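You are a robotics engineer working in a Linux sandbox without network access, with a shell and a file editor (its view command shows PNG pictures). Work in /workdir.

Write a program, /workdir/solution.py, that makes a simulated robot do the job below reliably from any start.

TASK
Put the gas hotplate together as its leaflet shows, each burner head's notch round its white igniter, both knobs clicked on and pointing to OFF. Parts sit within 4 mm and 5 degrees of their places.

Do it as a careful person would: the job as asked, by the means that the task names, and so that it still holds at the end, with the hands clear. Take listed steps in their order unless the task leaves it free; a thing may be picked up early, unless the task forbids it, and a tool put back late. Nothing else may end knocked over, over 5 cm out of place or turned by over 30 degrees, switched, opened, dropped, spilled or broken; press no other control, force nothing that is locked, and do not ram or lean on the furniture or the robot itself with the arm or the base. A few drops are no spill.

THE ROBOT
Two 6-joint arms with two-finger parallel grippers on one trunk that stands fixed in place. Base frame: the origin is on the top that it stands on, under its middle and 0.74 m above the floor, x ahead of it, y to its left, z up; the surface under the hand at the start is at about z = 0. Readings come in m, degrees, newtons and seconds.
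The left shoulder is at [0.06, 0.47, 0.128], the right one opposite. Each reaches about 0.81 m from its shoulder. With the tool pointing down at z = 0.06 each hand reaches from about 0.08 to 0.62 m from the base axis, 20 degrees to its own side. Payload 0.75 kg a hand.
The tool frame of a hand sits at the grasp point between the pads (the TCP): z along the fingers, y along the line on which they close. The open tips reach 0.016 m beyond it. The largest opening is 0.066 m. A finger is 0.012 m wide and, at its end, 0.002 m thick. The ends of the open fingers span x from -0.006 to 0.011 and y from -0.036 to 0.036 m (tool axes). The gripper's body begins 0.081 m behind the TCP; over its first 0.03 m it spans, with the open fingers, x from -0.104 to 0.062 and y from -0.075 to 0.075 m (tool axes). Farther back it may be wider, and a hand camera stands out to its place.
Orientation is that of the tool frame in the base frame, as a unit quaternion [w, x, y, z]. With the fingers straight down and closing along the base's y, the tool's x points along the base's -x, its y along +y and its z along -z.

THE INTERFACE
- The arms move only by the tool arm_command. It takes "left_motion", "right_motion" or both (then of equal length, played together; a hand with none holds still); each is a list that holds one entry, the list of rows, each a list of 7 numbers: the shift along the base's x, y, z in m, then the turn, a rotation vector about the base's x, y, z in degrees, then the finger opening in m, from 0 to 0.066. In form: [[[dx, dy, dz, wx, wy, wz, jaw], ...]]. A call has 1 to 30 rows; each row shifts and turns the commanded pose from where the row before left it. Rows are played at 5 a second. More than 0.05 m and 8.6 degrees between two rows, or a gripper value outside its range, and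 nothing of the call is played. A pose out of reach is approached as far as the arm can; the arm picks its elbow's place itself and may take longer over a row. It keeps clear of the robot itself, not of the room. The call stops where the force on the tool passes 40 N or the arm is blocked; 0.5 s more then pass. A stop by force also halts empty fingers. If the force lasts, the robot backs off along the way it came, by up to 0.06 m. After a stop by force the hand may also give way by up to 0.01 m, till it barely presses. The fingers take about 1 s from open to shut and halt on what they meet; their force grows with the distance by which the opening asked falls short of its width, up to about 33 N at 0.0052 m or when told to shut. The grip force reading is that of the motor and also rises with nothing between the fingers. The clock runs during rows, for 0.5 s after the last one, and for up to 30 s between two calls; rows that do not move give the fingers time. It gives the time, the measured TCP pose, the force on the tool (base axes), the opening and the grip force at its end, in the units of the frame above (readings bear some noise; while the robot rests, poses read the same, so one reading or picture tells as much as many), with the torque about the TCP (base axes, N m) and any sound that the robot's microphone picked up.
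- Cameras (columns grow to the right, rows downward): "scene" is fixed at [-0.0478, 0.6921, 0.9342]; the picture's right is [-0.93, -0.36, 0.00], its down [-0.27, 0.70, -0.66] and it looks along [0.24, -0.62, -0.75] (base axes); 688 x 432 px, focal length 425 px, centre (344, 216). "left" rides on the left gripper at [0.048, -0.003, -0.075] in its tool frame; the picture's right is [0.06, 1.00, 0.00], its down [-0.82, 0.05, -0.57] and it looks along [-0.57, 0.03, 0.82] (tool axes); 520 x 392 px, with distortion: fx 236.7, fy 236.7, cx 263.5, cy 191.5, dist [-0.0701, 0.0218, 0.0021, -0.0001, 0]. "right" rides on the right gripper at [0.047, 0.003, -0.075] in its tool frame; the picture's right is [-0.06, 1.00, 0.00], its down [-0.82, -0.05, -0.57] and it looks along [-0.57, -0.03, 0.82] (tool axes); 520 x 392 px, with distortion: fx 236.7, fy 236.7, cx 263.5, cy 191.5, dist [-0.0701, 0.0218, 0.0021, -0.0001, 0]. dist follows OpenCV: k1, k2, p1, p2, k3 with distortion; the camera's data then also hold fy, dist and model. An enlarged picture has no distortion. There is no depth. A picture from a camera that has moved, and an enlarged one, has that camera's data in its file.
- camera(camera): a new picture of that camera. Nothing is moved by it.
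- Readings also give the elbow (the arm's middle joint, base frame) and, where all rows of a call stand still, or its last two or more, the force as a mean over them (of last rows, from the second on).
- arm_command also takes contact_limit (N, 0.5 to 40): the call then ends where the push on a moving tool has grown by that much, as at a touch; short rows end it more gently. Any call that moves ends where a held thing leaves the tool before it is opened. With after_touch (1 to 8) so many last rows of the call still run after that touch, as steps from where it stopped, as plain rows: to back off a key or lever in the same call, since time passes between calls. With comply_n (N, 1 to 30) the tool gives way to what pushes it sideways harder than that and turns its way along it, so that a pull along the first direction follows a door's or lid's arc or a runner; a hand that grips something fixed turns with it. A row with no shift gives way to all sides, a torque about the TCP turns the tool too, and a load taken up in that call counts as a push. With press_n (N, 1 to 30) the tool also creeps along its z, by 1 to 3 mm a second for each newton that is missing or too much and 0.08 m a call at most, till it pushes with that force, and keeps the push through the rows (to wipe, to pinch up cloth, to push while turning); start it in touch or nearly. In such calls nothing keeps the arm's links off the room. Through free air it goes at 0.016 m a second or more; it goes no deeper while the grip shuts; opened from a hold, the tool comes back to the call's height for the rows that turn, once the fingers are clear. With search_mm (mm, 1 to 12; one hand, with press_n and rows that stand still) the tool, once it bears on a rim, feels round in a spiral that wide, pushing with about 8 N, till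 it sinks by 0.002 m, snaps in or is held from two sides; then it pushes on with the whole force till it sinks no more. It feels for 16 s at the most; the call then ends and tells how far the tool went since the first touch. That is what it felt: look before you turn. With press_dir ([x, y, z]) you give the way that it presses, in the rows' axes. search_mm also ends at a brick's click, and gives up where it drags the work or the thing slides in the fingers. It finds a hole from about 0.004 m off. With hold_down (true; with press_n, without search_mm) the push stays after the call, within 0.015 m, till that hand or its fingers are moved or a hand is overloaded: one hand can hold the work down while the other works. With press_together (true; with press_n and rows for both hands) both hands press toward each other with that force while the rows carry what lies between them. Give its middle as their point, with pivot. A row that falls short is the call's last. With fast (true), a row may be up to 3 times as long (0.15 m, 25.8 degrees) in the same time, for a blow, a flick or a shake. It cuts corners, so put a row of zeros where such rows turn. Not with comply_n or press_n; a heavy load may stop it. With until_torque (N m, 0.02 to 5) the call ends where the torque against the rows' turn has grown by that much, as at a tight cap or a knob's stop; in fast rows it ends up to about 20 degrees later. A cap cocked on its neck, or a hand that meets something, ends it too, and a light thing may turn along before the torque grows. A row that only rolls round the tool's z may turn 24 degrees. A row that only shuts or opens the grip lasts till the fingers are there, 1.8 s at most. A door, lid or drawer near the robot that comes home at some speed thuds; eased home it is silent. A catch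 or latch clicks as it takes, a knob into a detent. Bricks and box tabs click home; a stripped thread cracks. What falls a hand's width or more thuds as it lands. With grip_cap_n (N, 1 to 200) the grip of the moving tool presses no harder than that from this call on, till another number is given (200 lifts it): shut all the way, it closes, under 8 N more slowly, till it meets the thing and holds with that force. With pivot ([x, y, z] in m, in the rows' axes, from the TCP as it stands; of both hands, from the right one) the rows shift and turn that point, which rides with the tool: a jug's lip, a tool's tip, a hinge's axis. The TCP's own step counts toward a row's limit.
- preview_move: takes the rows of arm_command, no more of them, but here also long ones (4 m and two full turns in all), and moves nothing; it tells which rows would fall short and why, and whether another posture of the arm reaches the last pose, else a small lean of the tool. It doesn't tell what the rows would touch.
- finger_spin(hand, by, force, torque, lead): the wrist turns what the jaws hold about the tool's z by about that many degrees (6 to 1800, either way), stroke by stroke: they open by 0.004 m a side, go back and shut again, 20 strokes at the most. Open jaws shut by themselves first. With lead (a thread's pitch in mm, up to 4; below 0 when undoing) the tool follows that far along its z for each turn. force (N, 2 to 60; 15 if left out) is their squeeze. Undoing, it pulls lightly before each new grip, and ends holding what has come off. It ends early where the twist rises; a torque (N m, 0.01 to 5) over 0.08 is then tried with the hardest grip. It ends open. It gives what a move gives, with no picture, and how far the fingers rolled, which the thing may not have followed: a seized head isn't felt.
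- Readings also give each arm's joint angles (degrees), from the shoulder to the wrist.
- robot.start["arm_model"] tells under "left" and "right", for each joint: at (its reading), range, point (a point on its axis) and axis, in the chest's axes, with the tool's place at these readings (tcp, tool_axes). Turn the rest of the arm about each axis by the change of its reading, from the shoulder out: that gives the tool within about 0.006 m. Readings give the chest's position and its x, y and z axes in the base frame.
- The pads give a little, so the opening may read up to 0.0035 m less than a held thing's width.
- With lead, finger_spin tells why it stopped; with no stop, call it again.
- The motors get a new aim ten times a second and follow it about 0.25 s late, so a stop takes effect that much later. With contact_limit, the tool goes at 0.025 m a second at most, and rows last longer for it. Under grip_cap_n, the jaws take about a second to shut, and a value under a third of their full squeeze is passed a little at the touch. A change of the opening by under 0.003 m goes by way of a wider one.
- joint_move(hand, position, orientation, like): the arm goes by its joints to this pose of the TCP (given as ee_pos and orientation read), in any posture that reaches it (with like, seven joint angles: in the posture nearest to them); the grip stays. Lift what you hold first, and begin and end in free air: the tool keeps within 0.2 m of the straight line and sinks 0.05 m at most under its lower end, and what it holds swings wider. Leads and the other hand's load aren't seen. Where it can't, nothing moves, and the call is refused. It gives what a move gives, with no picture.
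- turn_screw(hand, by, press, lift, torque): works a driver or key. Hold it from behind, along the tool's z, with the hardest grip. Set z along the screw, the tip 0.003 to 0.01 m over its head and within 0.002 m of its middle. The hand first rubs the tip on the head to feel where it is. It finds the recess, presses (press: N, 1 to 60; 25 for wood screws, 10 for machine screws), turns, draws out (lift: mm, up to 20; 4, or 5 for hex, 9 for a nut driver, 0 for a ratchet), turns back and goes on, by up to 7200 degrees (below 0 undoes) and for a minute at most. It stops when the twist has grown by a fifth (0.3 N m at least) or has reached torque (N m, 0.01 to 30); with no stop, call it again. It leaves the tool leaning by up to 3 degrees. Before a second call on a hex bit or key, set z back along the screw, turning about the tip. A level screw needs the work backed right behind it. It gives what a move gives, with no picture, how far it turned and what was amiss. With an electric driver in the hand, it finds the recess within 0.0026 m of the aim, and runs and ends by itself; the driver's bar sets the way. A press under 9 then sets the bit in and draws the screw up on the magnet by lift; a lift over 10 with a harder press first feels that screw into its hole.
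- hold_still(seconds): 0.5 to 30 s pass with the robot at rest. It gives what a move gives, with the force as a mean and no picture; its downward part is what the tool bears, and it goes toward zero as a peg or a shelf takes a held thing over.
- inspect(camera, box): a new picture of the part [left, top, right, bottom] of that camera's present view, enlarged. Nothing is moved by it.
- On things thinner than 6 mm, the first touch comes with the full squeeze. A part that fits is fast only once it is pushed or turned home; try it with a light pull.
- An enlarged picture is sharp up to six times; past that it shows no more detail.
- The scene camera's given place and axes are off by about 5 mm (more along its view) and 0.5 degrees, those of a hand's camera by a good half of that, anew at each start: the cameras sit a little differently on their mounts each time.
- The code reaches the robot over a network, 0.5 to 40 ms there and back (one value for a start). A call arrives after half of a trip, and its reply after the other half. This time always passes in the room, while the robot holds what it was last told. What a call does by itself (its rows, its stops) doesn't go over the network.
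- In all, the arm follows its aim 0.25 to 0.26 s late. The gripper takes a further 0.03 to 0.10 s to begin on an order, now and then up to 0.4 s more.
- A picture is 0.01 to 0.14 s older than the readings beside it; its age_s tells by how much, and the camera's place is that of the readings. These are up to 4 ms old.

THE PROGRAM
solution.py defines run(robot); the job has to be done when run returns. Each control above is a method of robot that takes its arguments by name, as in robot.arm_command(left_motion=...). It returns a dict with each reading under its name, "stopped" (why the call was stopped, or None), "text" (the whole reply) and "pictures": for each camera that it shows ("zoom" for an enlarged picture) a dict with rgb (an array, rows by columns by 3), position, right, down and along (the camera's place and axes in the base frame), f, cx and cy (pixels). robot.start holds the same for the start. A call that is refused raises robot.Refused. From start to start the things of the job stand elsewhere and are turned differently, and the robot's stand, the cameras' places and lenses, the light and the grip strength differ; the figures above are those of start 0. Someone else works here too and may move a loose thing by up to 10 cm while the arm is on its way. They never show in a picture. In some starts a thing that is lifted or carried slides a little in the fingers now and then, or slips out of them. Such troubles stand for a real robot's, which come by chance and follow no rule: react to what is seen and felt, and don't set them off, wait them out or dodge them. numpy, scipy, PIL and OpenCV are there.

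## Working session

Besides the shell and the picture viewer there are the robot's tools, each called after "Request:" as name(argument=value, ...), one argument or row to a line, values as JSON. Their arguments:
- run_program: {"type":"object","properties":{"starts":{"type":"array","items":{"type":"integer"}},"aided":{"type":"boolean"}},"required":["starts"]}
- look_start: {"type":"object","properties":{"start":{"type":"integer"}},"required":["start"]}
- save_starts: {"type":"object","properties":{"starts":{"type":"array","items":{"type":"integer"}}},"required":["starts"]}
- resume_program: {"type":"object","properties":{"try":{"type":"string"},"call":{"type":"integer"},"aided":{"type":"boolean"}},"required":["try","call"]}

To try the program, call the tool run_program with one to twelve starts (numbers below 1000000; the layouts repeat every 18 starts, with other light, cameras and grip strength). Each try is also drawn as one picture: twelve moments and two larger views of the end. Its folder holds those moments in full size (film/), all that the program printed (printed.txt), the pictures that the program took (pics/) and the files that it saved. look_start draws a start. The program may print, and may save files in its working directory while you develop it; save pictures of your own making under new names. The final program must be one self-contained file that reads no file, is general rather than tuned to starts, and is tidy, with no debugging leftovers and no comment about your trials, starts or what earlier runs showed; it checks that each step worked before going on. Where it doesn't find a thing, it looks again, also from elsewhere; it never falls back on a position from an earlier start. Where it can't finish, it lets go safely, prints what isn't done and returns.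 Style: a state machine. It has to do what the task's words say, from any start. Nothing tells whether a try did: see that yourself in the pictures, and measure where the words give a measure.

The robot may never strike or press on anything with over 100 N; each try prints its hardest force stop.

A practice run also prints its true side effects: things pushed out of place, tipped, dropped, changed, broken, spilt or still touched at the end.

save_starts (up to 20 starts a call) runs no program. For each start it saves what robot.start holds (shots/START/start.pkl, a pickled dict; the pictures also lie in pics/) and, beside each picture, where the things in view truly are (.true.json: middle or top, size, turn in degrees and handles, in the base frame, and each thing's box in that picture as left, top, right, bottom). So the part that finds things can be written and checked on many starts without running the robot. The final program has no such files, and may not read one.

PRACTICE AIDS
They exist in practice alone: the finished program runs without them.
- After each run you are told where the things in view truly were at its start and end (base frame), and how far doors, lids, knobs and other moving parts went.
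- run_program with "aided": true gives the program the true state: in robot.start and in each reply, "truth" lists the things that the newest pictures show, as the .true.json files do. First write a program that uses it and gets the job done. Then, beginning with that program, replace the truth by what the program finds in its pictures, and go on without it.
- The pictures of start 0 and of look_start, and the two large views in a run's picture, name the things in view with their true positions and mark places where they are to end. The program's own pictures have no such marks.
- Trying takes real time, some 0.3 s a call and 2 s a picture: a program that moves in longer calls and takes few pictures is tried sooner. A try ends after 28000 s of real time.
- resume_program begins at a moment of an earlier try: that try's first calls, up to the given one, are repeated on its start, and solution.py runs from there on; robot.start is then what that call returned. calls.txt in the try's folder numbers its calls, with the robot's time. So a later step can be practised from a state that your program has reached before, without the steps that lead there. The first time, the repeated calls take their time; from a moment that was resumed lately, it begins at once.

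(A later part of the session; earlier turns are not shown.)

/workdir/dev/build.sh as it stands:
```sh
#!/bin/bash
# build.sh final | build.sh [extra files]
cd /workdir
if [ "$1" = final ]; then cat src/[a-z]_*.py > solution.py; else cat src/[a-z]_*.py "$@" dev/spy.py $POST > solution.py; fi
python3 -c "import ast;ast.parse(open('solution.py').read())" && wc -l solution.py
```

Request:
run_program(
  starts=[200,201,202,203,204,205,206,207,208,209,210,211],
)

```text
start 200: the program ran to its end; ended at 1800 s after 1357 calls; force stops 0; side effects: none; picture: runs/026_start200/film.png
truly, at the start (base frame, m): drip pan middle [0.342, 0.437, 0.01], turned -6.0 degrees; burner head middle [0.43, 0.286, 0.01], turned -104.0 degrees; burner cap middle [0.33, 0.242, 0.008], turned 166.0 degrees; small grate middle [0.613, -0.37, 0.021], turned -62.0 degrees; drip pan middle [0.135, 0.175, 0.01], turned -97.0 degrees; burner head middle [0.188, 0.493, 0.01], turned -5.0 degrees; burner cap middle [0.209, -0.383, 0.008], turned 162.0 degrees; small grate middle [0.335, -0.314, 0.021], turned -88.0 degrees; red knob middle [0.429, -0.536, 0.014], turned -87.0 degrees; gas hotplate middle [0.349, -0.015, 0.039], turned -90.0 degrees; hotplate leaflet middle [0.586, 0.006, 0.133], turned -90.0 degrees
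truly, at the end (base frame, m): drip pan middle [0.371, -0.104, 0.063], turned -11.0 degrees; burner head middle [0.37, 0.074, 0.072], turned -90.0 degrees; burner cap middle [0.37, 0.073, 0.084], turned -177.0 degrees; small grate middle [0.369, 0.074, 0.078], turned -90.0 degrees; drip pan middle [0.37, 0.073, 0.063], turned -92.0 degrees; burner head middle [0.37, -0.102, 0.072], turned -90.0 degrees; burner cap middle [0.37, -0.101, 0.084], turned 178.0 degrees; small grate middle [0.37, -0.103, 0.078], turned -90.0 degrees; red knob middle [0.262, -0.103, 0.08], turned -90.0 degrees; red knob middle [0.262, 0.073, 0.08], turned -91.0 degrees; coffee filter ring middle [0.355, -0.845, 0.013], turned -90.0 degrees; linen tray middle [0.375, 0.87, 0.023], turned 0.0 degrees
CARRY: stopped in row 21 (left hand): the held thing left the tool; the commanded pose is now the measured one

start 201: the program ran to its end; ended at 1591 s after 1227 calls; force stops 0; side effects: none; picture: runs/026_start201/film.png
truly, at the start (base frame, m): drip pan middle [0.388, 0.223, 0.01], turned 125.0 degrees; burner head middle [0.411, 0.388, 0.01], turned -156.0 degrees; burner cap middle [0.309, 0.396, 0.008], turned -76.0 degrees; small grate middle [0.443, -0.369, 0.021], turned -67.0 degrees; drip pan middle [0.113, 0.158, 0.01], turned -72.0 degrees; burner head middle [0.572, 0.253, 0.01], turned 88.0 degrees; burner cap middle [0.611, -0.448, 0.008], turned -171.0 degrees; small grate middle [0.08, -0.31, 0.021], turned -84.0 degrees; red knob middle [0.283, -0.489, 0.014], turned 102.0 degrees; red knob middle [0.437, -0.548, 0.014], turned -55.0 degrees; gas hotplate middle [0.348, -0.065, 0.039], turned -90.0 degrees; hotplate leaflet middle [0.642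, -0.032, 0.133], turned -92.0 degrees
truly, at the end (base frame, m): drip pan middle [0.371, 0.021, 0.063], turned 168.0 degrees; burner head middle [0.37, 0.023, 0.072], turned -90.0 degrees; burner cap middle [0.37, 0.024, 0.084], turned 104.0 degrees; small grate middle [0.37, 0.022, 0.078], turned -90.0 degrees; drip pan middle [0.37, -0.153, 0.063], turned -5.0 degrees; burner head middle [0.37, -0.153, 0.072], turned -90.0 degrees; burner cap middle [0.371, -0.152, 0.084], turned -126.0 degrees; small grate middle [0.369, -0.153, 0.078], turned -90.0 degrees; red knob middle [0.262, 0.023, 0.08], turned -90.0 degrees; red knob middle [0.262, -0.153, 0.08], turned -90.0 degrees; linen tray middle [0.375, 0.82, 0.023], turned 0.0 degrees; coffee filter ring middle [0.355, -0.895, 0.013], turned -90.0 degrees

start 202: the program ran to its end; ended at 1476 s after 1162 calls; force stops 0; side effects: none; picture: runs/026_start202/film.png
truly, at the start (base frame, m): drip pan middle [0.585, 0.221, 0.01], turned 54.0 degrees; burner head middle [0.344, 0.178, 0.01], turned -167.0 degrees; burner cap middle [0.517, 0.419, 0.008], turned -2.0 degrees; small grate middle [0.396, -0.341, 0.021], turned -98.0 degrees; drip pan middle [0.103, 0.204, 0.01], turned 44.0 degrees; burner head middle [0.23, 0.384, 0.01], turned 35.0 degrees; burner cap middle [0.265, -0.376, 0.008], turned 82.0 degrees; small grate middle [0.132, -0.287, 0.021], turned 171.0 degrees; red knob middle [0.316, -0.467, 0.014], turned 5.0 degrees; red knob middle [0.215, -0.525, 0.014], turned 70.0 degrees; gas hotplate middle [0.349, -0.065, 0.039], turned -90.0 degrees; hotplate leaflet middle [0.633, -0.149, 0.133], turned -85.0 degrees
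truly, at the end (base frame, m): drip pan middle [0.369, -0.153, 0.063], turned 11.0 degrees; burner head middle [0.37, -0.153, 0.072], turned -90.0 degrees; burner cap middle [0.371, 0.024, 0.084], turned 13.0 degrees; small grate middle [0.37, 0.022, 0.078], turned -90.0 degrees; drip pan middle [0.372, 0.022, 0.063], turned 15.0 degrees; burner head middle [0.37, 0.023, 0.072], turned -90.0 degrees; burner cap middle [0.37, -0.154, 0.084], turned 112.0 degrees; small grate middle [0.37, -0.153, 0.078], turned 90.0 degrees; red knob middle [0.262, 0.023, 0.08], turned -90.0 degrees; red knob middle [0.262, -0.153, 0.08], turned -90.0 degrees; linen tray middle [0.375, 0.82, 0.023], turned 0.0 degrees; coffee filter ring middle [0.355, -0.895, 0.013], turned -90.0 degrees
APPROACH: the grate is not where it was

start 203: the program ran to its end; ended at 1663 s after 1263 calls; force stops 0; side effects: none; picture: runs/026_start203/film.png
truly, at the start (base frame, m): drip pan middle [0.521, 0.338, 0.01], turned -58.0 degrees; burner head middle [0.495, 0.526, 0.01], turned 161.0 degrees; burner cap middle [0.381, 0.564, 0.008], turned -67.0 degrees; small grate middle [0.468, -0.294, 0.021], turned -112.0 degrees; drip pan middle [0.208, 0.325, 0.01], turned -130.0 degrees; burner head middle [0.216, 0.543, 0.01], turned -144.0 degrees; burner cap middle [0.38, -0.478, 0.008], turned 31.0 degrees; small grate middle [0.183, -0.266, 0.021], turned -71.0 degrees; red knob middle [0.315, -0.345, 0.014], turned 148.0 degrees; red knob middle [0.245, -0.42, 0.014], turned -62.0 degrees; gas hotplate middle [0.348, 0.035, 0.039], turned -90.0 degrees; hotplate leaflet middle [0.639, 0.025, 0.133], turned -91.0 degrees
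truly, at the end (base frame, m): drip pan middle [0.369, -0.053, 0.063], turned -7.0 degrees; burner cap middle [0.371, 0.122, 0.084], turned -127.0 degrees; small grate middle [0.369, 0.124, 0.078], turned -90.0 degrees; drip pan middle [0.369, 0.122, 0.063], turned -146.0 degrees; burner head middle [0.371, -0.053, 0.072], turned -89.0 degrees; burner cap middle [0.372, -0.053, 0.084], turned 76.0 degrees; small grate middle [0.369, -0.054, 0.078], turned -90.0 degrees; red knob middle [0.262, -0.053, 0.08], turned -90.0 degrees; coffee filter ring middle [0.355, -0.795, 0.013], turned -90.0 degrees; coffee basket middle [0.405, -0.915, 0.023], turned -90.0 degrees; linen tray middle [0.375, 0.92, 0.023], turned 0.0 degrees; pump stem middle [0.285, -0.985, 0.08], turned -90.0 degrees

start 204: the program ran to its end; ended at 1671 s after 1308 calls; force stops 0; side effects: none; picture: runs/026_start204/film.png
truly, at the start (base frame, m): drip pan middle [0.578, 0.313, 0.01], turned 43.0 degrees; burner head middle [0.553, 0.459, 0.01], turned 112.0 degrees; burner cap middle [0.215, 0.478, 0.008], turned 83.0 degrees; small grate middle [0.439, -0.297, 0.021], turned -82.0 degrees; drip pan middle [0.2, 0.315, 0.01], turned -134.0 degrees; burner head middle [0.342, 0.402, 0.01], turned 50.0 degrees; burner cap middle [0.542, -0.5, 0.008], turned 5.0 degrees; small grate middle [0.252, -0.342, 0.021], turned 92.0 degrees; red knob middle [0.311, -0.525, 0.014], turned 155.0 degrees; gas hotplate middle [0.348, -0.015, 0.039], turned -90.0 degrees; hotplate leaflet middle [0.636, -0.002, 0.133], turned -89.0 degrees
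truly, at the end (base frame, m): drip pan middle [0.37, -0.103, 0.063], turned 11.0 degrees; burner head middle [0.37, 0.073, 0.072], turned -90.0 degrees; burner cap middle [0.369, 0.073, 0.084], turned 38.0 degrees; small grate middle [0.369, 0.074, 0.078], turned -90.0 degrees; drip pan middle [0.369, 0.072, 0.063], turned -132.0 degrees; burner head middle [0.37, -0.103, 0.072], turned -90.0 degrees; burner cap middle [0.371, -0.103, 0.084], turned 51.0 degrees; small grate middle [0.369, -0.104, 0.078], turned -180.0 degrees; red knob middle [0.262, 0.073, 0.08], turned -90.0 degrees; red knob middle [0.262, -0.103, 0.08], turned -90.0 degrees; coffee filter ring middle [0.355, -0.845, 0.013], turned -90.0 degrees; linen tray middle [0.375, 0.87, 0.023], turned 0.0 degrees; coffee basket middle [0.405, -0.965, 0.023], turned -90.0 degrees

start 205: the program ran to its end; ended at 2331 s after 1688 calls; force stops 0; side effects: none; picture: runs/026_start205/film.png
truly, at the start (base frame, m): drip pan middle [0.47, 0.383, 0.01], turned -87.0 degrees; burner head middle [0.462, 0.544, 0.01], turned -65.0 degrees; burner cap middle [0.226, 0.468, 0.008], turned -105.0 degrees; small grate middle [0.364, -0.237, 0.021], turned 85.0 degrees; drip pan middle [0.069, 0.188, 0.01], turned -1.0 degrees; burner head middle [0.186, 0.563, 0.01], turned -24.0 degrees; burner cap middle [0.225, -0.468, 0.008], turned 140.0 degrees; small grate middle [0.187, -0.261, 0.021], turned 170.0 degrees; red knob middle [0.408, -0.393, 0.014], turned 128.0 degrees; red knob middle [0.477, -0.389, 0.014], turned -47.0 degrees; gas hotplate middle [0.298, 0.035, 0.039], turned -90.0 degrees; hotplate leaflet middle [0.559, -0.034, 0.133], turned -89.0 degrees
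truly, at the end (base frame, m): drip pan middle [0.321, -0.054, 0.063], turned 132.0 degrees; burner head middle [0.319, 0.123, 0.072], turned -88.0 degrees; burner cap middle [0.318, 0.123, 0.084], turned -162.0 degrees; small grate middle [0.321, 0.123, 0.078], turned -90.0 degrees; drip pan middle [0.321, 0.124, 0.063], turned 42.0 degrees; burner head middle [0.32, -0.052, 0.072], turned -91.0 degrees; burner cap middle [0.321, -0.053, 0.084], turned -162.0 degrees; small grate middle [0.321, -0.053, 0.078], turned 180.0 degrees; red knob middle [0.212, 0.123, 0.08], turned -90.0 degrees; red knob middle [0.212, -0.053, 0.08], turned -90.0 degrees; coffee filter ring middle [0.305, -0.795, 0.013], turned -90.0 degrees; coffee basket middle [0.355, -0.915, 0.023], turned -90.0 degrees; linen tray middle [0.325, 0.92, 0.023], turned 0.0 degrees
WITHDRAW: stopped in row 4 (right hand): the held thing left the tool; the commanded pose is now the measured one
CARRY: stopped in row 16 (left hand): the held thing left the tool; the commanded pose is now the measured one
CARRY: stopped in row 6 (left hand): the held thing left the tool; the commanded pose is now the measured one

start 206: the program ran to its end; ended at 2648 s after 1683 calls; force stops 0; side effects: none; picture: runs/026_start206/film.png
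truly, at the start (base frame, m): drip pan middle [0.359, 0.375, 0.01], turned -84.0 degrees; burner head middle [0.501, 0.357, 0.01], turned -66.0 degrees; burner cap middle [0.2, 0.474, 0.008], turned 123.0 degrees; small grate middle [0.534, -0.296, 0.021], turned -20.0 degrees; drip pan middle [0.031, 0.267, 0.01], turned 178.0 degrees; burner head middle [0.331, 0.544, 0.01], turned -29.0 degrees; burner cap middle [0.336, -0.287, 0.008], turned 53.0 degrees; small grate middle [0.093, -0.282, 0.021], turned 124.0 degrees; red knob middle [0.251, -0.448, 0.014], turned 136.0 degrees; red knob middle [0.398, -0.39, 0.014], turned -118.0 degrees; gas hotplate middle [0.298, 0.035, 0.039], turned -90.0 degrees; hotplate leaflet middle [0.583, 0.041, 0.133], turned -92.0 degrees; coffee filter ring middle [0.305, -0.795, 0.013], turned -90.0 degrees
truly, at the end (base frame, m): drip pan middle [0.321, 0.124, 0.063], turned -116.0 degrees; burner head middle [0.32, -0.054, 0.072], turned -90.0 degrees; burner cap middle [0.321, 0.123, 0.084], turned 60.0 degrees; small grate middle [0.32, -0.054, 0.078], turned 90.0 degrees; drip pan middle [0.319, -0.052, 0.063], turned -88.0 degrees; burner head middle [0.32, 0.123, 0.072], turned -90.0 degrees; burner cap middle [0.321, -0.053, 0.084], turned 83.0 degrees; small grate middle [0.319, 0.123, 0.078], turned 90.0 degrees; red knob middle [0.212, 0.123, 0.08], turned -90.0 degrees; red knob middle [0.212, -0.053, 0.08], turned -90.0 degrees; coffee filter ring middle [0.305, -0.795, 0.013], turned -90.0 degrees; coffee basket middle [0.355, -0.915, 0.023], turned -90.0 degrees; linen tray middle [0.325, 0.92, 0.023], turned 0.0 degrees; pump stem middle [0.235, -0.985, 0.08], turned -90.0 degrees
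CARRY: stopped in row 23 (right hand): the held thing left the tool; the commanded pose is now the measured one
CARRY: stopped in row 22 (right hand): the held thing left the tool; the commanded pose is now the measured one
CARRY: stopped in row 10 (right hand): the held thing left the tool; the commanded pose is now the measured one
APPROACH: the grate is not where it was
CARRY: stopped in row 1 (left hand): the held thing left the tool; the commanded pose is now the measured one

start 207: the program ran to its end; ended at 1675 s after 1296 calls; force stops 0; side effects: none; picture: runs/026_start207/film.png
truly, at the start (base frame, m): drip pan middle [0.434, 0.264, 0.01], turned -105.0 degrees; burner head middle [0.409, 0.437, 0.01], turned 40.0 degrees; burner cap middle [0.117, 0.092, 0.008], turned -153.0 degrees; small grate middle [0.546, -0.394, 0.021], turned -44.0 degrees; drip pan middle [0.263, 0.233, 0.01], turned 111.0 degrees; burner head middle [0.239, 0.438, 0.01], turned -54.0 degrees; burner cap middle [0.339, -0.503, 0.008], turned -125.0 degrees; small grate middle [0.328, -0.352, 0.021], turned -97.0 degrees; red knob middle [0.269, -0.606, 0.014], turned 21.0 degrees; red knob middle [0.189, -0.402, 0.014], turned 149.0 degrees; gas hotplate middle [0.348, -0.065, 0.039], turned -90.0 degrees; hotplate leaflet middle [0.629, -0.027, 0.133], turned -87.0 degrees
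truly, at the end (base frame, m): drip pan middle [0.37, -0.153, 0.063], turned -59.0 degrees; burner head middle [0.37, 0.022, 0.072], turned -91.0 degrees; burner cap middle [0.37, 0.023, 0.084], turned -123.0 degrees; small grate middle [0.369, -0.154, 0.078], turned 0.0 degrees; drip pan middle [0.37, 0.023, 0.063], turned 49.0 degrees; burner head middle [0.37, -0.153, 0.072], turned -89.0 degrees; small grate middle [0.37, 0.022, 0.078], turned -90.0 degrees; red knob middle [0.262, -0.153, 0.08], turned -90.0 degrees; red knob middle [0.262, 0.023, 0.08], turned -90.0 degrees; linen tray middle [0.375, 0.82, 0.023], turned 0.0 degrees; coffee filter ring middle [0.355, -0.895, 0.013], turned -90.0 degrees
CARRY: stopped in row 1 (left hand): the held thing left the tool; the commanded pose is now the measured one
CARRY: stopped in row 16 (right hand): the held thing left the tool; the commanded pose is now the measured one

start 208: the program ran to its end; ended at 1848 s after 1394 calls; force stops 0; side effects: none; picture: runs/026_start208/film.png
truly, at the start (base frame, m): drip pan middle [0.434, 0.309, 0.01], turned -88.0 degrees; burner head middle [0.638, 0.353, 0.01], turned -120.0 degrees; burner cap middle [0.31, 0.468, 0.008], turned 167.0 degrees; small grate middle [0.44, -0.304, 0.021], turned 159.0 degrees; drip pan middle [0.128, 0.241, 0.01], turned 109.0 degrees; burner head middle [0.43, 0.476, 0.01], turned -132.0 degrees; burner cap middle [0.296, -0.509, 0.008], turned 53.0 degrees; small grate middle [0.141, -0.206, 0.021], turned 88.0 degrees; red knob middle [0.609, -0.325, 0.014], turned -89.0 degrees; red knob middle [0.29, -0.402, 0.014], turned -59.0 degrees; gas hotplate middle [0.348, -0.015, 0.039], turned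 -90.0 degrees; hotplate leaflet middle [0.632, 0.043, 0.133], turned -86.0 degrees
truly, at the end (base frame, m): drip pan middle [0.371, 0.074, 0.063], turned -94.0 degrees; burner head middle [0.37, -0.102, 0.072], turned -90.0 degrees; burner cap middle [0.37, 0.075, 0.084], turned 107.0 degrees; small grate middle [0.369, -0.104, 0.078], turned 180.0 degrees; drip pan middle [0.368, -0.102, 0.063], turned 169.0 degrees; burner head middle [0.37, 0.074, 0.072], turned -88.0 degrees; burner cap middle [0.37, -0.101, 0.084], turned 112.0 degrees; small grate middle [0.369, 0.074, 0.078], turned 90.0 degrees; red knob middle [0.262, 0.073, 0.08], turned -90.0 degrees; red knob middle [0.262, -0.103, 0.08], turned -90.0 degrees; coffee filter ring middle [0.355, -0.845, 0.013], turned -90.0 degrees; linen tray middle [0.375, 0.87, 0.023], turned 0.0 degrees; coffee basket middle [0.405, -0.965, 0.023], turned -90.0 degrees

start 209: the program ran to its end; ended at 1726 s after 1320 calls; force stops 0; side effects: none; picture: runs/026_start209/film.png
truly, at the start (base frame, m): drip pan middle [0.393, 0.312, 0.01], turned -111.0 degrees; burner head middle [0.565, 0.33, 0.01], turned -7.0 degrees; burner cap middle [0.525, 0.432, 0.008], turned 67.0 degrees; small grate middle [0.47, -0.306, 0.021], turned 152.0 degrees; drip pan middle [0.077, 0.241, 0.01], turned -106.0 degrees; burner head middle [0.438, 0.539, 0.01], turned -169.0 degrees; burner cap middle [0.437, -0.488, 0.008], turned -74.0 degrees; small grate middle [0.145, -0.257, 0.021], turned -179.0 degrees; red knob middle [0.335, -0.447, 0.014], turned 178.0 degrees; gas hotplate middle [0.348, 0.035, 0.039], turned -90.0 degrees; hotplate leaflet middle [0.618, 0.037, 0.133], turned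 -93.0 degrees
truly, at the end (base frame, m): drip pan middle [0.37, 0.123, 0.063], turned -147.0 degrees; burner head middle [0.371, -0.053, 0.072], turned -89.0 degrees; burner cap middle [0.369, 0.123, 0.084], turned 24.0 degrees; small grate middle [0.37, 0.124, 0.078], turned 90.0 degrees; drip pan middle [0.37, -0.053, 0.063], turned -4.0 degrees; burner head middle [0.369, 0.123, 0.072], turned -88.0 degrees; burner cap middle [0.372, -0.053, 0.084], turned -11.0 degrees; small grate middle [0.369, -0.054, 0.078], turned -180.0 degrees; red knob middle [0.262, -0.053, 0.08], turned -90.0 degrees; red knob middle [0.262, 0.123, 0.08], turned -90.0 degrees; coffee filter ring middle [0.355, -0.795, 0.013], turned -90.0 degrees; coffee basket middle [0.405, -0.915, 0.023], turned -90.0 degrees; linen tray middle [0.375, 0.92, 0.023], turned 0.0 degrees; pump stem middle [0.285, -0.985, 0.08], turned -90.0 degrees
CARRY: stopped in row 1 (left hand): the held thing left the tool; the commanded pose is now the measured one
CARRY: stopped in row 6 (left hand): the held thing left the tool; the commanded pose is now the measured one

start 210: the program ran to its end; ended at 1672 s after 1286 calls; force stops 0; side effects: none; picture: runs/026_start210/film.png
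truly, at the start (base frame, m): drip pan middle [0.422, 0.252, 0.01], turned -87.0 degrees; burner head middle [0.585, 0.421, 0.01], turned -115.0 degrees; burner cap middle [0.31, 0.3, 0.008], turned 152.0 degrees; small grate middle [0.414, -0.355, 0.021], turned -88.0 degrees; drip pan middle [0.306, 0.47, 0.01], turned 90.0 degrees; burner head middle [0.479, 0.493, 0.01], turned 16.0 degrees; burner cap middle [0.245, -0.486, 0.008], turned -102.0 degrees; small grate middle [0.237, -0.336, 0.021], turned -171.0 degrees; red knob middle [0.468, -0.495, 0.014], turned -19.0 degrees; red knob middle [0.333, -0.471, 0.014], turned -164.0 degrees; gas hotplate middle [0.348, -0.015, 0.039], turned -90.0 degrees; hotplate leaflet middle [0.63, 0.106, 0.133], turned -87.0 degrees
truly, at the end (base frame, m): drip pan middle [0.369, -0.102, 0.063], turned -79.0 degrees; burner head middle [0.37, -0.102, 0.072], turned -88.0 degrees; burner cap middle [0.369, 0.073, 0.084], turned 138.0 degrees; small grate middle [0.369, 0.074, 0.078], turned -90.0 degrees; drip pan middle [0.368, 0.073, 0.063], turned 26.0 degrees; burner head middle [0.37, 0.073, 0.072], turned -91.0 degrees; burner cap middle [0.371, -0.102, 0.084], turned -9.0 degrees; small grate middle [0.37, -0.104, 0.078], turned -180.0 degrees; red knob middle [0.262, -0.103, 0.08], turned -90.0 degrees; red knob middle [0.262, 0.073, 0.08], turned -90.0 degrees; coffee filter ring middle [0.355, -0.845, 0.013], turned -90.0 degrees; linen tray middle [0.375, 0.87, 0.023], turned 0.0 degrees

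start 211: the program ran to its end; ended at 1443 s after 1087 calls; force stops 0; side effects: none; picture: runs/026_start211/film.png
truly, at the start (base frame, m): drip pan middle [0.384, 0.325, 0.01], turned -64.0 degrees; burner head middle [0.242, 0.351, 0.01], turned -129.0 degrees; burner cap middle [0.422, 0.534, 0.008], turned -43.0 degrees; small grate middle [0.469, -0.352, 0.021], turned 6.0 degrees; drip pan middle [0.626, 0.289, 0.01], turned 147.0 degrees; burner head middle [0.332, 0.513, 0.01], turned -176.0 degrees; burner cap middle [0.592, -0.34, 0.008], turned -178.0 degrees; small grate middle [0.233, -0.366, 0.021], turned 80.0 degrees; red knob middle [0.399, -0.47, 0.014], turned 168.0 degrees; red knob middle [0.418, -0.548, 0.014], turned 119.0 degrees; gas hotplate middle [0.348, -0.015, 0.039], turned -90.0 degrees; hotplate leaflet middle [0.61, -0.04, 0.133], turned -96.0 degrees; coffee filter ring middle [0.355, -0.845, 0.013], turned -90.0 degrees
truly, at the end (base frame, m): drip pan middle [0.37, 0.073, 0.063], turned -65.0 degrees; burner head middle [0.243, 0.351, 0.01], turned -129.0 degrees; burner cap middle [0.422, 0.534, 0.008], turned -43.0 degrees; small grate middle [0.469, -0.352, 0.021], turned 6.0 degrees; drip pan middle [0.372, -0.104, 0.063], turned 34.0 degrees; burner head middle [0.326, 0.512, 0.01], turned -176.0 degrees; burner cap middle [0.592, -0.34, 0.008], turned -178.0 degrees; small grate middle [0.233, -0.366, 0.021], turned 80.0 degrees; red knob middle [0.399, -0.47, 0.014], turned 168.0 degrees; red knob middle [0.418, -0.548, 0.014], turned 119.0 degrees; coffee filter ring middle [0.355, -0.845, 0.013], turned -90.0 degrees; linen tray middle [0.375, 0.87, 0.023], turned 0.0 degrees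; coffee basket middle [0.405, -0.965, 0.023], turned -90.0 degrees
GRASP: the fingers do not get round the drip pan
GRASP: the fingers do not get round the drip pan
GRASP: the fingers do not get round the drip pan
GRASP: the fingers do not get round the drip pan
APPROACH: the drip pan is not where it was
GRASP: the fingers do not get round the burner head
GRASP: the fingers do not get round the burner head
GRASP: the fingers do not get round the burner head
GRASP: the fingers do not get round the burner head
GRASP: the fingers do not get round the burner head
GRASP: the fingers do not get round the burner head
GRASP: the fingers do not get round the burner head
GRASP: the fingers do not get round the burner head
GRASP: the fingers do not get round the burner head
GRASP: the fingers do not get round the burner head
GRASP: the fingers do not get round the burner head
GRASP: the fingers do not get round the burner head
GRASP: the fingers do not get round the burner head
GRASP: the fingers do not get round the burner head
GRASP: the fingers do not get round the burner head
GRASP: the fingers do not get round the burner head
GRASP: the fingers do not get round the burner head
GRASP: the fingers do not get round the burner head
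GRASP: the fingers do not get round the burner head
GRASP: the fingers do not get round the burner head
Not done: the left burner head.
Not done: the right burner head.
Not done: the left burner cap.
Not done: the right burner cap.
Not done: the left grate.
Not done: the right grate.
Not done: the left knob.
Not done: the right knob.
```

View /workdir/runs/026_start211/film.png

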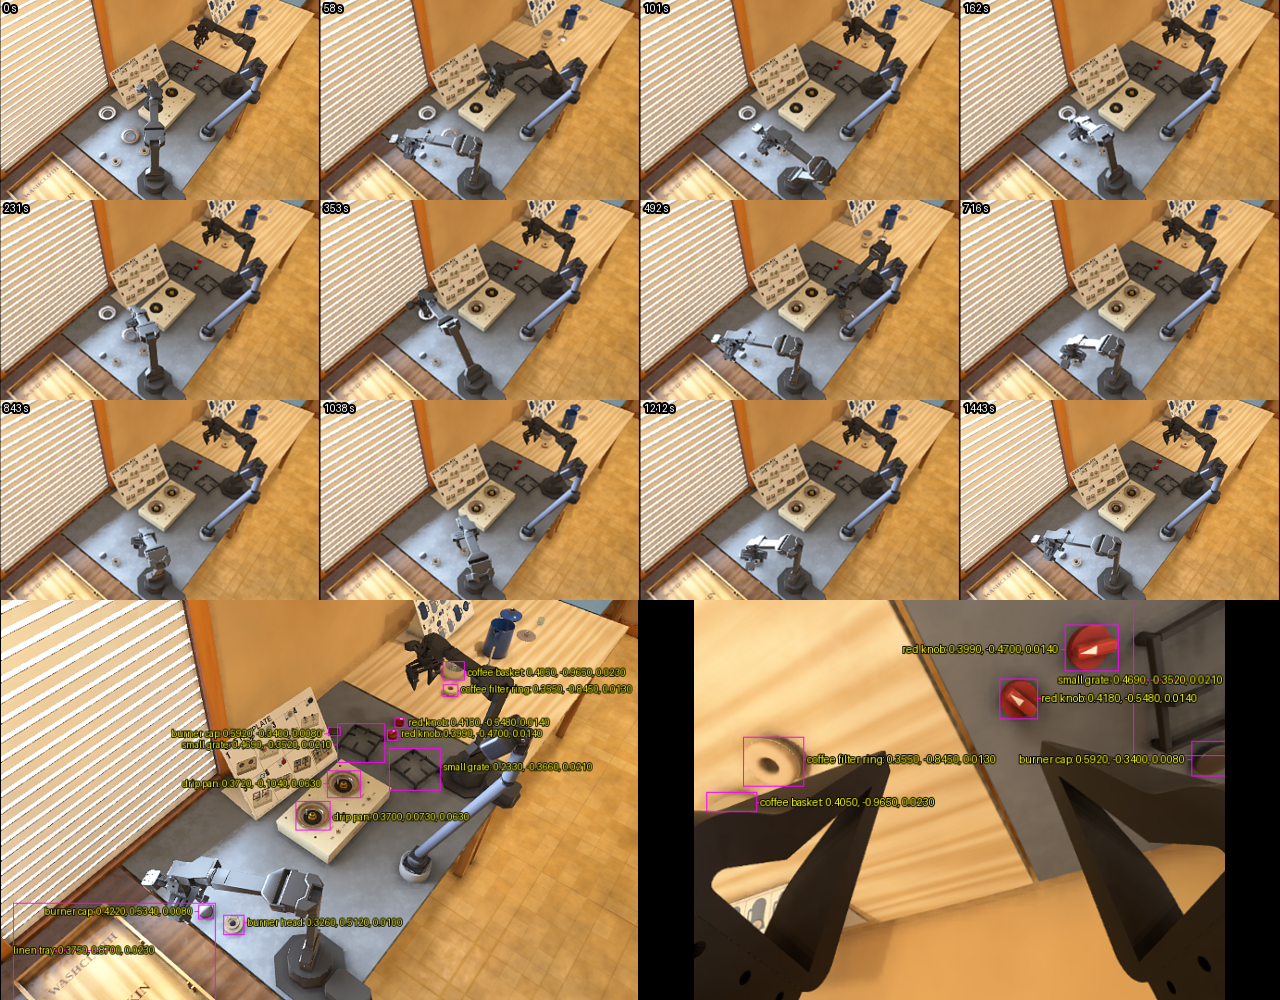

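```bash
cd /workdir; ls runs/026_start211 runs/026_start211/film; ls runs/026_start211/pics | wc -l; sed -n 60,200p runs/026_start211/calls.txt | cut -c1-200
```

```text
runs/026_start211:
calls.txt
film
film.png
pics
printed.txt
solution.py

runs/026_start211/film:
00_0s.png
01_58s.png
02_101s.png
03_162s.png
04_231s.png
05_353s.png
06_492s.png
07_716s.png
08_843s.png
09_1038s.png
10_1212s.png
11_1443s.png
510
60 104.6 s inspect
61 107.0 s arm_command
62 107.0 s inspect
63 107.2 s inspect
64 109.5 s inspect
65 111.5 s arm_command
66 111.5 s inspect
67 111.7 s inspect
68 115.8 s arm_command
69 115.8 s inspect
70 120.4 s arm_command
71 120.5 s inspect
72 123.2 s inspect
73 123.3 s inspect
74 123.5 s inspect
75 123.8 s inspect
76 123.9 s inspect
77 123.9 s inspect
78 126.3 s arm_command
79 126.4 s inspect
80 129.2 s inspect
81 129.4 s inspect
82 129.7 s inspect
83 129.8 s inspect
84 135.5 s arm_command
85 138.0 s arm_command
86 138.0 s inspect
87 140.3 s inspect
88 140.4 s inspect
89 140.6 s inspect
90 140.8 s inspect
91 141.0 s inspect
92 141.1 s inspect
93 145.8 s arm_command
94 148.8 s arm_command
95 149.9 s arm_command
96 149.9 s inspect
97 151.3 s arm_command
98 152.4 s arm_command
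99 153.6 s arm_command
100 154.7 s arm_command
101 154.7 s inspect
102 156.7 s arm_command
103 157.8 s arm_command
104 158.9 s arm_command
105 160.1 s arm_command
106 160.1 s inspect
107 161.3 s arm_command
108 162.4 s arm_command
109 163.5 s arm_command
110 164.6 s arm_command
111 165.8 s arm_command
112 166.9 s arm_command
113 168.0 s arm_command
114 169.1 s arm_command
115 170.3 s arm_command
116 171.6 s arm_command
117 172.9 s arm_command
118 174.0 s arm_command
119 175.2 s arm_command
120 176.3 s arm_command
121 177.4 s arm_command
122 180.1 s arm_command
123 180.2 s inspect
124 180.3 s inspect
125 180.4 s inspect
126 184.8 s arm_command
127 184.8 s inspect
128 186.2 s arm_command
129 187.3 s arm_command
130 188.4 s arm_command
131 189.6 s arm_command
132 189.6 s inspect
133 191.6 s arm_command
134 192.7 s arm_command
135 193.8 s arm_command
136 194.9 s arm_command
137 194.9 s inspect
138 196.1 s arm_command
139 197.2 s arm_command
140 198.3 s arm_command
141 199.5 s arm_command
142 200.6 s arm_command
143 201.7 s arm_command
144 202.8 s arm_command
145 203.9 s arm_command
146 205.1 s arm_command
147 206.2 s arm_command
148 207.3 s arm_command
149 208.4 s arm_command
150 209.8 s arm_command
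151 211.1 s arm_command
152 212.2 s arm_command
153 213.3 s arm_command
154 214.4 s arm_command
155 215.6 s arm_command
156 218.3 s arm_command
157 218.3 s inspect
158 218.5 s inspect
159 218.6 s inspect
160 222.9 s arm_command
161 222.9 s inspect
162 224.1 s arm_command
163 225.2 s arm_command
164 226.4 s arm_command
165 227.5 s arm_command
166 227.5 s inspect
167 229.5 s arm_command
168 230.6 s arm_command
169 231.8 s arm_command
170 232.9 s arm_command
171 234.0 s arm_command
172 235.1 s arm_command
173 235.1 s inspect
174 236.3 s arm_command
175 237.4 s arm_command
176 238.6 s arm_command
177 239.7 s arm_command
178 240.8 s arm_command
179 241.9 s arm_command
180 243.1 s arm_command
181 244.2 s arm_command
182 245.3 s arm_command
183 246.4 s arm_command
184 247.5 s arm_command
185 248.8 s arm_command
186 250.2 s arm_command
187 251.3 s arm_command
188 252.4 s arm_command
189 253.5 s arm_command
190 256.3 s arm_command
191 256.3 s inspect
192 256.5 s inspect
193 256.6 s inspect
194 260.9 s arm_command
195 260.9 s inspect
196 262.3 s arm_command
197 263.5 s arm_command
198 264.6 s arm_command
199 265.7 s arm_command
200 266.8 s arm_command
```

```bash
cd /workdir; printf '\nMOST_SETBACKS = 7\n' > dev/x_short.py; dev/build.sh dev/x_short.py; cat dev/spy.py | head -150
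```

```text
2230 solution.py

# ---- development only ----
import pickle, time, traceback
class Spy:
    def __init__(s, robot):
        s._r = robot; s.start = robot.start; s.Refused = robot.Refused; s.log = []; s.notes = []; s.truth = robot.start.get('truth'); s.t = 0
    def __getattr__(s, name):
        def call(**k):
            r = getattr(s._r, name)(**k)
            e = {a: b for a, b in r.items() if a not in ('pictures', 'text')}
            e.update(n=len(s.log) + 1, call=name, args=k, tag=None, pics={c: {a: b for a, b in p.items() if a != 'rgb'} for c, p in r.get('pictures', {}).items()})
            s.log.append(e); s.t = r.get('time', s.t)
            if r.get('truth') and e['pics']: s.truth = r['truth']
            odd = {a: b for a, b in r.items() if a not in s.start and 'mean force' not in a and 'allow' not in a and 'times;' not in a and 'so far' not in a and a not in ('truth', 'taken')}
            if odd: say('REPLY', odd)
            return r
        return call
SPY = None
def say(*a):
    print(f'[{len(SPY.log)} {SPY.t:.0f}s]', *[np.round(x, 2) if isinstance(x, (np.ndarray, float)) else x for x in a])
def note(what, **k):
    SPY.notes.append(dict(what=what, n=len(SPY.log), **k))
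def vec(F): return between(np.eye(4), F)
def hook(owner, name, after):
    f = getattr(owner, name) if not isinstance(owner, dict) else owner[name]
    def g(*a, **k):
        r = f(*a, **k); after(r, *a, **k); return r
    g.__name__ = name
    if isinstance(owner, dict): owner[name] = g
    else: setattr(owner, name, g)
def _looked(v, arm, *a, **k):
    v.n = len(SPY.log); SPY.log[-1].update(frame=v.frame, tool=arm.tool, gap=arm.gap, side=arm.side, joints=arm.joints)
def _scened(v, b, *a, **k):
    v.n = len(SPY.log); SPY.log[-1].update(frame=v.frame)
def true_of(kind, F):
    T = [t for t in SPY.truth or [] if kind.name in t['name']]
    if not T: return ''
    c = apply(F, (0, 0, kind.height / 2)); t = min(T, key=lambda t: norm(np.array(t['centre']) * 1000 - c))
    return f"| truth off {np.round(c - np.array(t['centre']) * 1000, 1)} yaw {wrap(yaw_of(F) - t['yaw'] - 90, kind.period) if kind.period else 0:.1f} tilt {t['tilt']}"
def _measured(fit, view, kind, guess, reach, spread, turned=False):
    note('measure', view=view.n, frame=view.frame, kind=kind.name, guess=guess, reach=reach, spread=spread, turned=turned, out=fit.frame, support=fit.support)
    if QUIET: return
    if not turned or fit.support > .45: say('  meas', kind.name, 'sup', fit.support, fit.count, 'at', fit.frame[:3, 3].round(1), f'yaw {yaw_of(fit.frame):.1f} tilt {tilt_of(fit.frame):.1f} d', between(guess, fit.frame).round(1), true_of(kind, fit.frame))
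def _moved(r, arm, *goals, **k):
    note('move', side=arm.side, err=between(goals[-1], arm.tool), joints=arm.joints, want=arm.posture(goals[-1]), lag=arm.lag, force=arm.force, k=k, at=arm.tool[:3, 3])
hook(Arm, 'look', _looked); hook(Bench, 'scene', _scened); hook(globals(), 'measure', _measured); hook(Arm, 'move', _moved)
hook(Bench, 'calibrate', lambda r, b, s: say('calib', len(s), 'miss', r, 'plate', vec(b.plate), *[(a.offsets.round(1), between(a.given_mount, a.mount).round(1)) for a in b.arms]))
hook(Bench, 'find_leaflet', lambda r, b, look: (note('leaflet', plate=b.plate, leaflet=b.leaflet), say('leaflet', None if b.leaflet is None else (apply(b.leaflet, (96, 0, 0)).round(), round(yaw_of(b.leaflet) - 90)))))
def _wrap_state(name):
    f = getattr(Assembly, name)
    def g(self):
        e = self.errand
        say(name.upper(), *((e.part.kind.name, e.arm.side, 'burner', e.burner, 'from', e.part.frame[:3, 3].round(), 'to', e.target[:3, 3].round(), f'cost {e.cost:.2f} lean {180 - tilt_of(e.tool):.0f} yaws {yaw_of(e.part.frame @ e.tool):.0f} {yaw_of(e.target @ e.tool):.0f}') if name == 'approach' else ()))
        note('state', name=name, kind=e and e.part.kind.name)
        try: r = f(self)
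        except Trouble: raise
        except Exception:
            print(traceback.format_exc()); raise
        if name == 'verify': say('  off target', between(e.target, e.part.frame).round(1), 'seated', e.part.burner)
        if name in ('align', 'insert', 'click', 'put_down') and e.arm.grip is not None: say('  miss', e.arm.miss(e.target @ inv(e.arm.grip)), 'gap', e.arm.gap)
        return r
    setattr(Assembly, name, g)
for _s in State:
    if _s is not State.DONE: _wrap_state(_s.name.lower())
hook(Assembly, 'look_at_load', lambda r, a, **k: say('    grip vs plan', between(inv(a.errand.tool), a.errand.arm.grip).round(1), 'gap', a.errand.arm.gap))
_tb = Bench.take_bearings
FITS = []
hook(Fit, '__init__', lambda r, f, *a, **k: FITS.append(f))
def _take_bearings(b, arm, views, *a, **k):
    t = arm.tool; FITS.clear(); r = _tb(b, arm, views, *a, **k); f = max(FITS[-2:], key=lambda f: f.support)
    for view in views: note('bearings', view=view.n, frame=view.frame, out=f.frame, plate=b.plate, parts=[(p.kind.name, p.frame) for p in b.parts if p.burner], hidden=np.packbits(view.hidden), ok=r)
    say('  bearings', r, len(FITS) // 2, 'sup', f.support, f.count, between(t, arm.tool)); return r
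Bench.take_bearings = _take_bearings
def _trace(name):
    f = getattr(Arm, name)
    def g(arm, *a, **k):
        n = len(SPY.notes); t = arm.tool; f0 = arm.force[2]
        try: return f(arm, *a, **k)
        finally:
            M = [m for m in SPY.notes[n:] if m['what'] == 'move']
            z0 = a[0][2, 3] if name == 'lower' else t[2, 3]
            if M: say(' ', name, f'{t[2, 3] - z0:.1f}/{f0:.0f}', ' '.join(f"{m['at'][2] - z0:.1f}/{m['force'][2]:.0f}" for m in M), 'stray', max(norm(m['at'][:2] - t[:2, 3]) for m in M))
    setattr(Arm, name, g)
_trace('lower'); _trace('rise')
QUIET = []
def _quiet(owner, name, tell):
    f = owner[name] if isinstance(owner, dict) else getattr(owner, name)
    def g(*a, **k):
        QUIET.append(1); n = len(SPY.notes); t = time.process_time()
        try: r = f(*a, **k)
        finally: QUIET.pop()
        tell(r, [m for m in SPY.notes[n:] if m['what'] == 'measure'], time.process_time() - t, *a, **k); return r
    if isinstance(owner, dict): owner[name] = g
    else: setattr(owner, name, g)
_quiet(globals(), 'measure_load', lambda r, M, t, arm, kind: say('  load', kind.name, bool(r), 'sup', M[0]['support'], max(m['support'] for m in M), len(M), 'at', (arm.tool @ arm.grip)[:3, 3].round(1), 'd', between(M[0]['guess'], arm.tool @ arm.grip).round(1), true_of(kind, arm.tool @ arm.grip)))
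_quiet(Bench, 'spot_askew', lambda r, M, t, b, arm, kind, near: say('  askew', kind.name, 'near', np.round(near), len(M), 'best', max([m['support'] for m in M] + [0.0]), f'cpu {t:.0f}'))
hook(Bench, 'add', lambda r, b, kind, F: say('  ADD', kind.name, F[:3, 3].round(1), f'tilt {tilt_of(F):.0f}', true_of(kind, F)))
_phm = Bench.plate_has_moved
def _plate_has_moved(b):
    FITS.clear(); r = _phm(b)
    if not FITS: return r
    f = FITS[-1]
    say('  plate moved', r, 'sup', f.support, f.count, between(b.plate, f.frame)); return r
Bench.plate_has_moved = _plate_has_moved
hook(Bench, 'correct_scene_camera', lambda r, b: say('scene camera', r, [(round(f.support, 2), f.count) for f in FITS[-3:]], between(camera_frame(b.lens), b.scene_frame)))
_run = run
def run(robot):
    global SPY
    np.set_printoptions(suppress=True, linewidth=200, legacy='1.25')
    SPY = Spy(robot); t = time.time()
    try: _run(SPY)
    except Exception: print(traceback.format_exc())
    finally:
        pickle.dump(SPY.log, open('log.pkl', 'wb')); pickle.dump(SPY.notes, open('notes.pkl', 'wb'))
        print(f'real {time.time() - t:.0f} s, cpu {time.process_time():.0f} s, pictures', sum(bool(e['pics']) for e in SPY.log)); print('.' + ' ' * 2500 + '.')
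```

Request:
run_program(
  starts=[211],
  aided=true,
)

```text
start 211: the program ran to its end; ended at 721 s after 541 calls; force stops 0; side effects: none; picture: runs/027_start211/film.png
truly, at the start (base frame, m): drip pan middle [0.384, 0.325, 0.01], turned -64.0 degrees; burner head middle [0.242, 0.351, 0.01], turned -129.0 degrees; burner cap middle [0.422, 0.534, 0.008], turned -43.0 degrees; small grate middle [0.469, -0.352, 0.021], turned 6.0 degrees; drip pan middle [0.626, 0.289, 0.01], turned 147.0 degrees; burner head middle [0.332, 0.513, 0.01], turned -176.0 degrees; burner cap middle [0.592, -0.34, 0.008], turned -178.0 degrees; small grate middle [0.233, -0.366, 0.021], turned 80.0 degrees; red knob middle [0.399, -0.47, 0.014], turned 168.0 degrees; red knob middle [0.418, -0.548, 0.014], turned 119.0 degrees; gas hotplate middle [0.348, -0.015, 0.039], turned -90.0 degrees; hotplate leaflet middle [0.61, -0.04, 0.133], turned -96.0 degrees; coffee filter ring middle [0.355, -0.845, 0.013], turned -90.0 degrees
truly, at the end (base frame, m): drip pan middle [0.371, 0.072, 0.063], turned -88.0 degrees; burner head middle [0.242, 0.351, 0.01], turned -129.0 degrees; burner cap middle [0.422, 0.534, 0.008], turned -43.0 degrees; small grate middle [0.469, -0.352, 0.021], turned 6.0 degrees; drip pan middle [0.369, -0.101, 0.063], turned 33.0 degrees; burner head middle [0.331, 0.513, 0.01], turned -175.0 degrees; burner cap middle [0.592, -0.34, 0.008], turned -178.0 degrees; small grate middle [0.233, -0.366, 0.021], turned 80.0 degrees; red knob middle [0.399, -0.47, 0.014], turned 168.0 degrees; red knob middle [0.418, -0.548, 0.014], turned 119.0 degrees; coffee filter ring middle [0.355, -0.845, 0.013], turned -90.0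 degrees; linen tray middle [0.375, 0.87, 0.023], turned 0.0 degrees; coffee basket middle [0.405, -0.965, 0.023], turned -90.0 degrees
                                                                                                                                                                                                                                                                                                                                                                                                                                                                                                                                                                                                                                                                                                                                                                                                                                                                                                                                                                                                                                                                                                                                                                                                                                                                                                                                                                                                                                                                                                                                                                                                                                                                                                                                                                                                                                                                                                                                                                                                                                                                                                                                                                                                                                                                                                                                                        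                                                                                                                                                                                                                                          .
```

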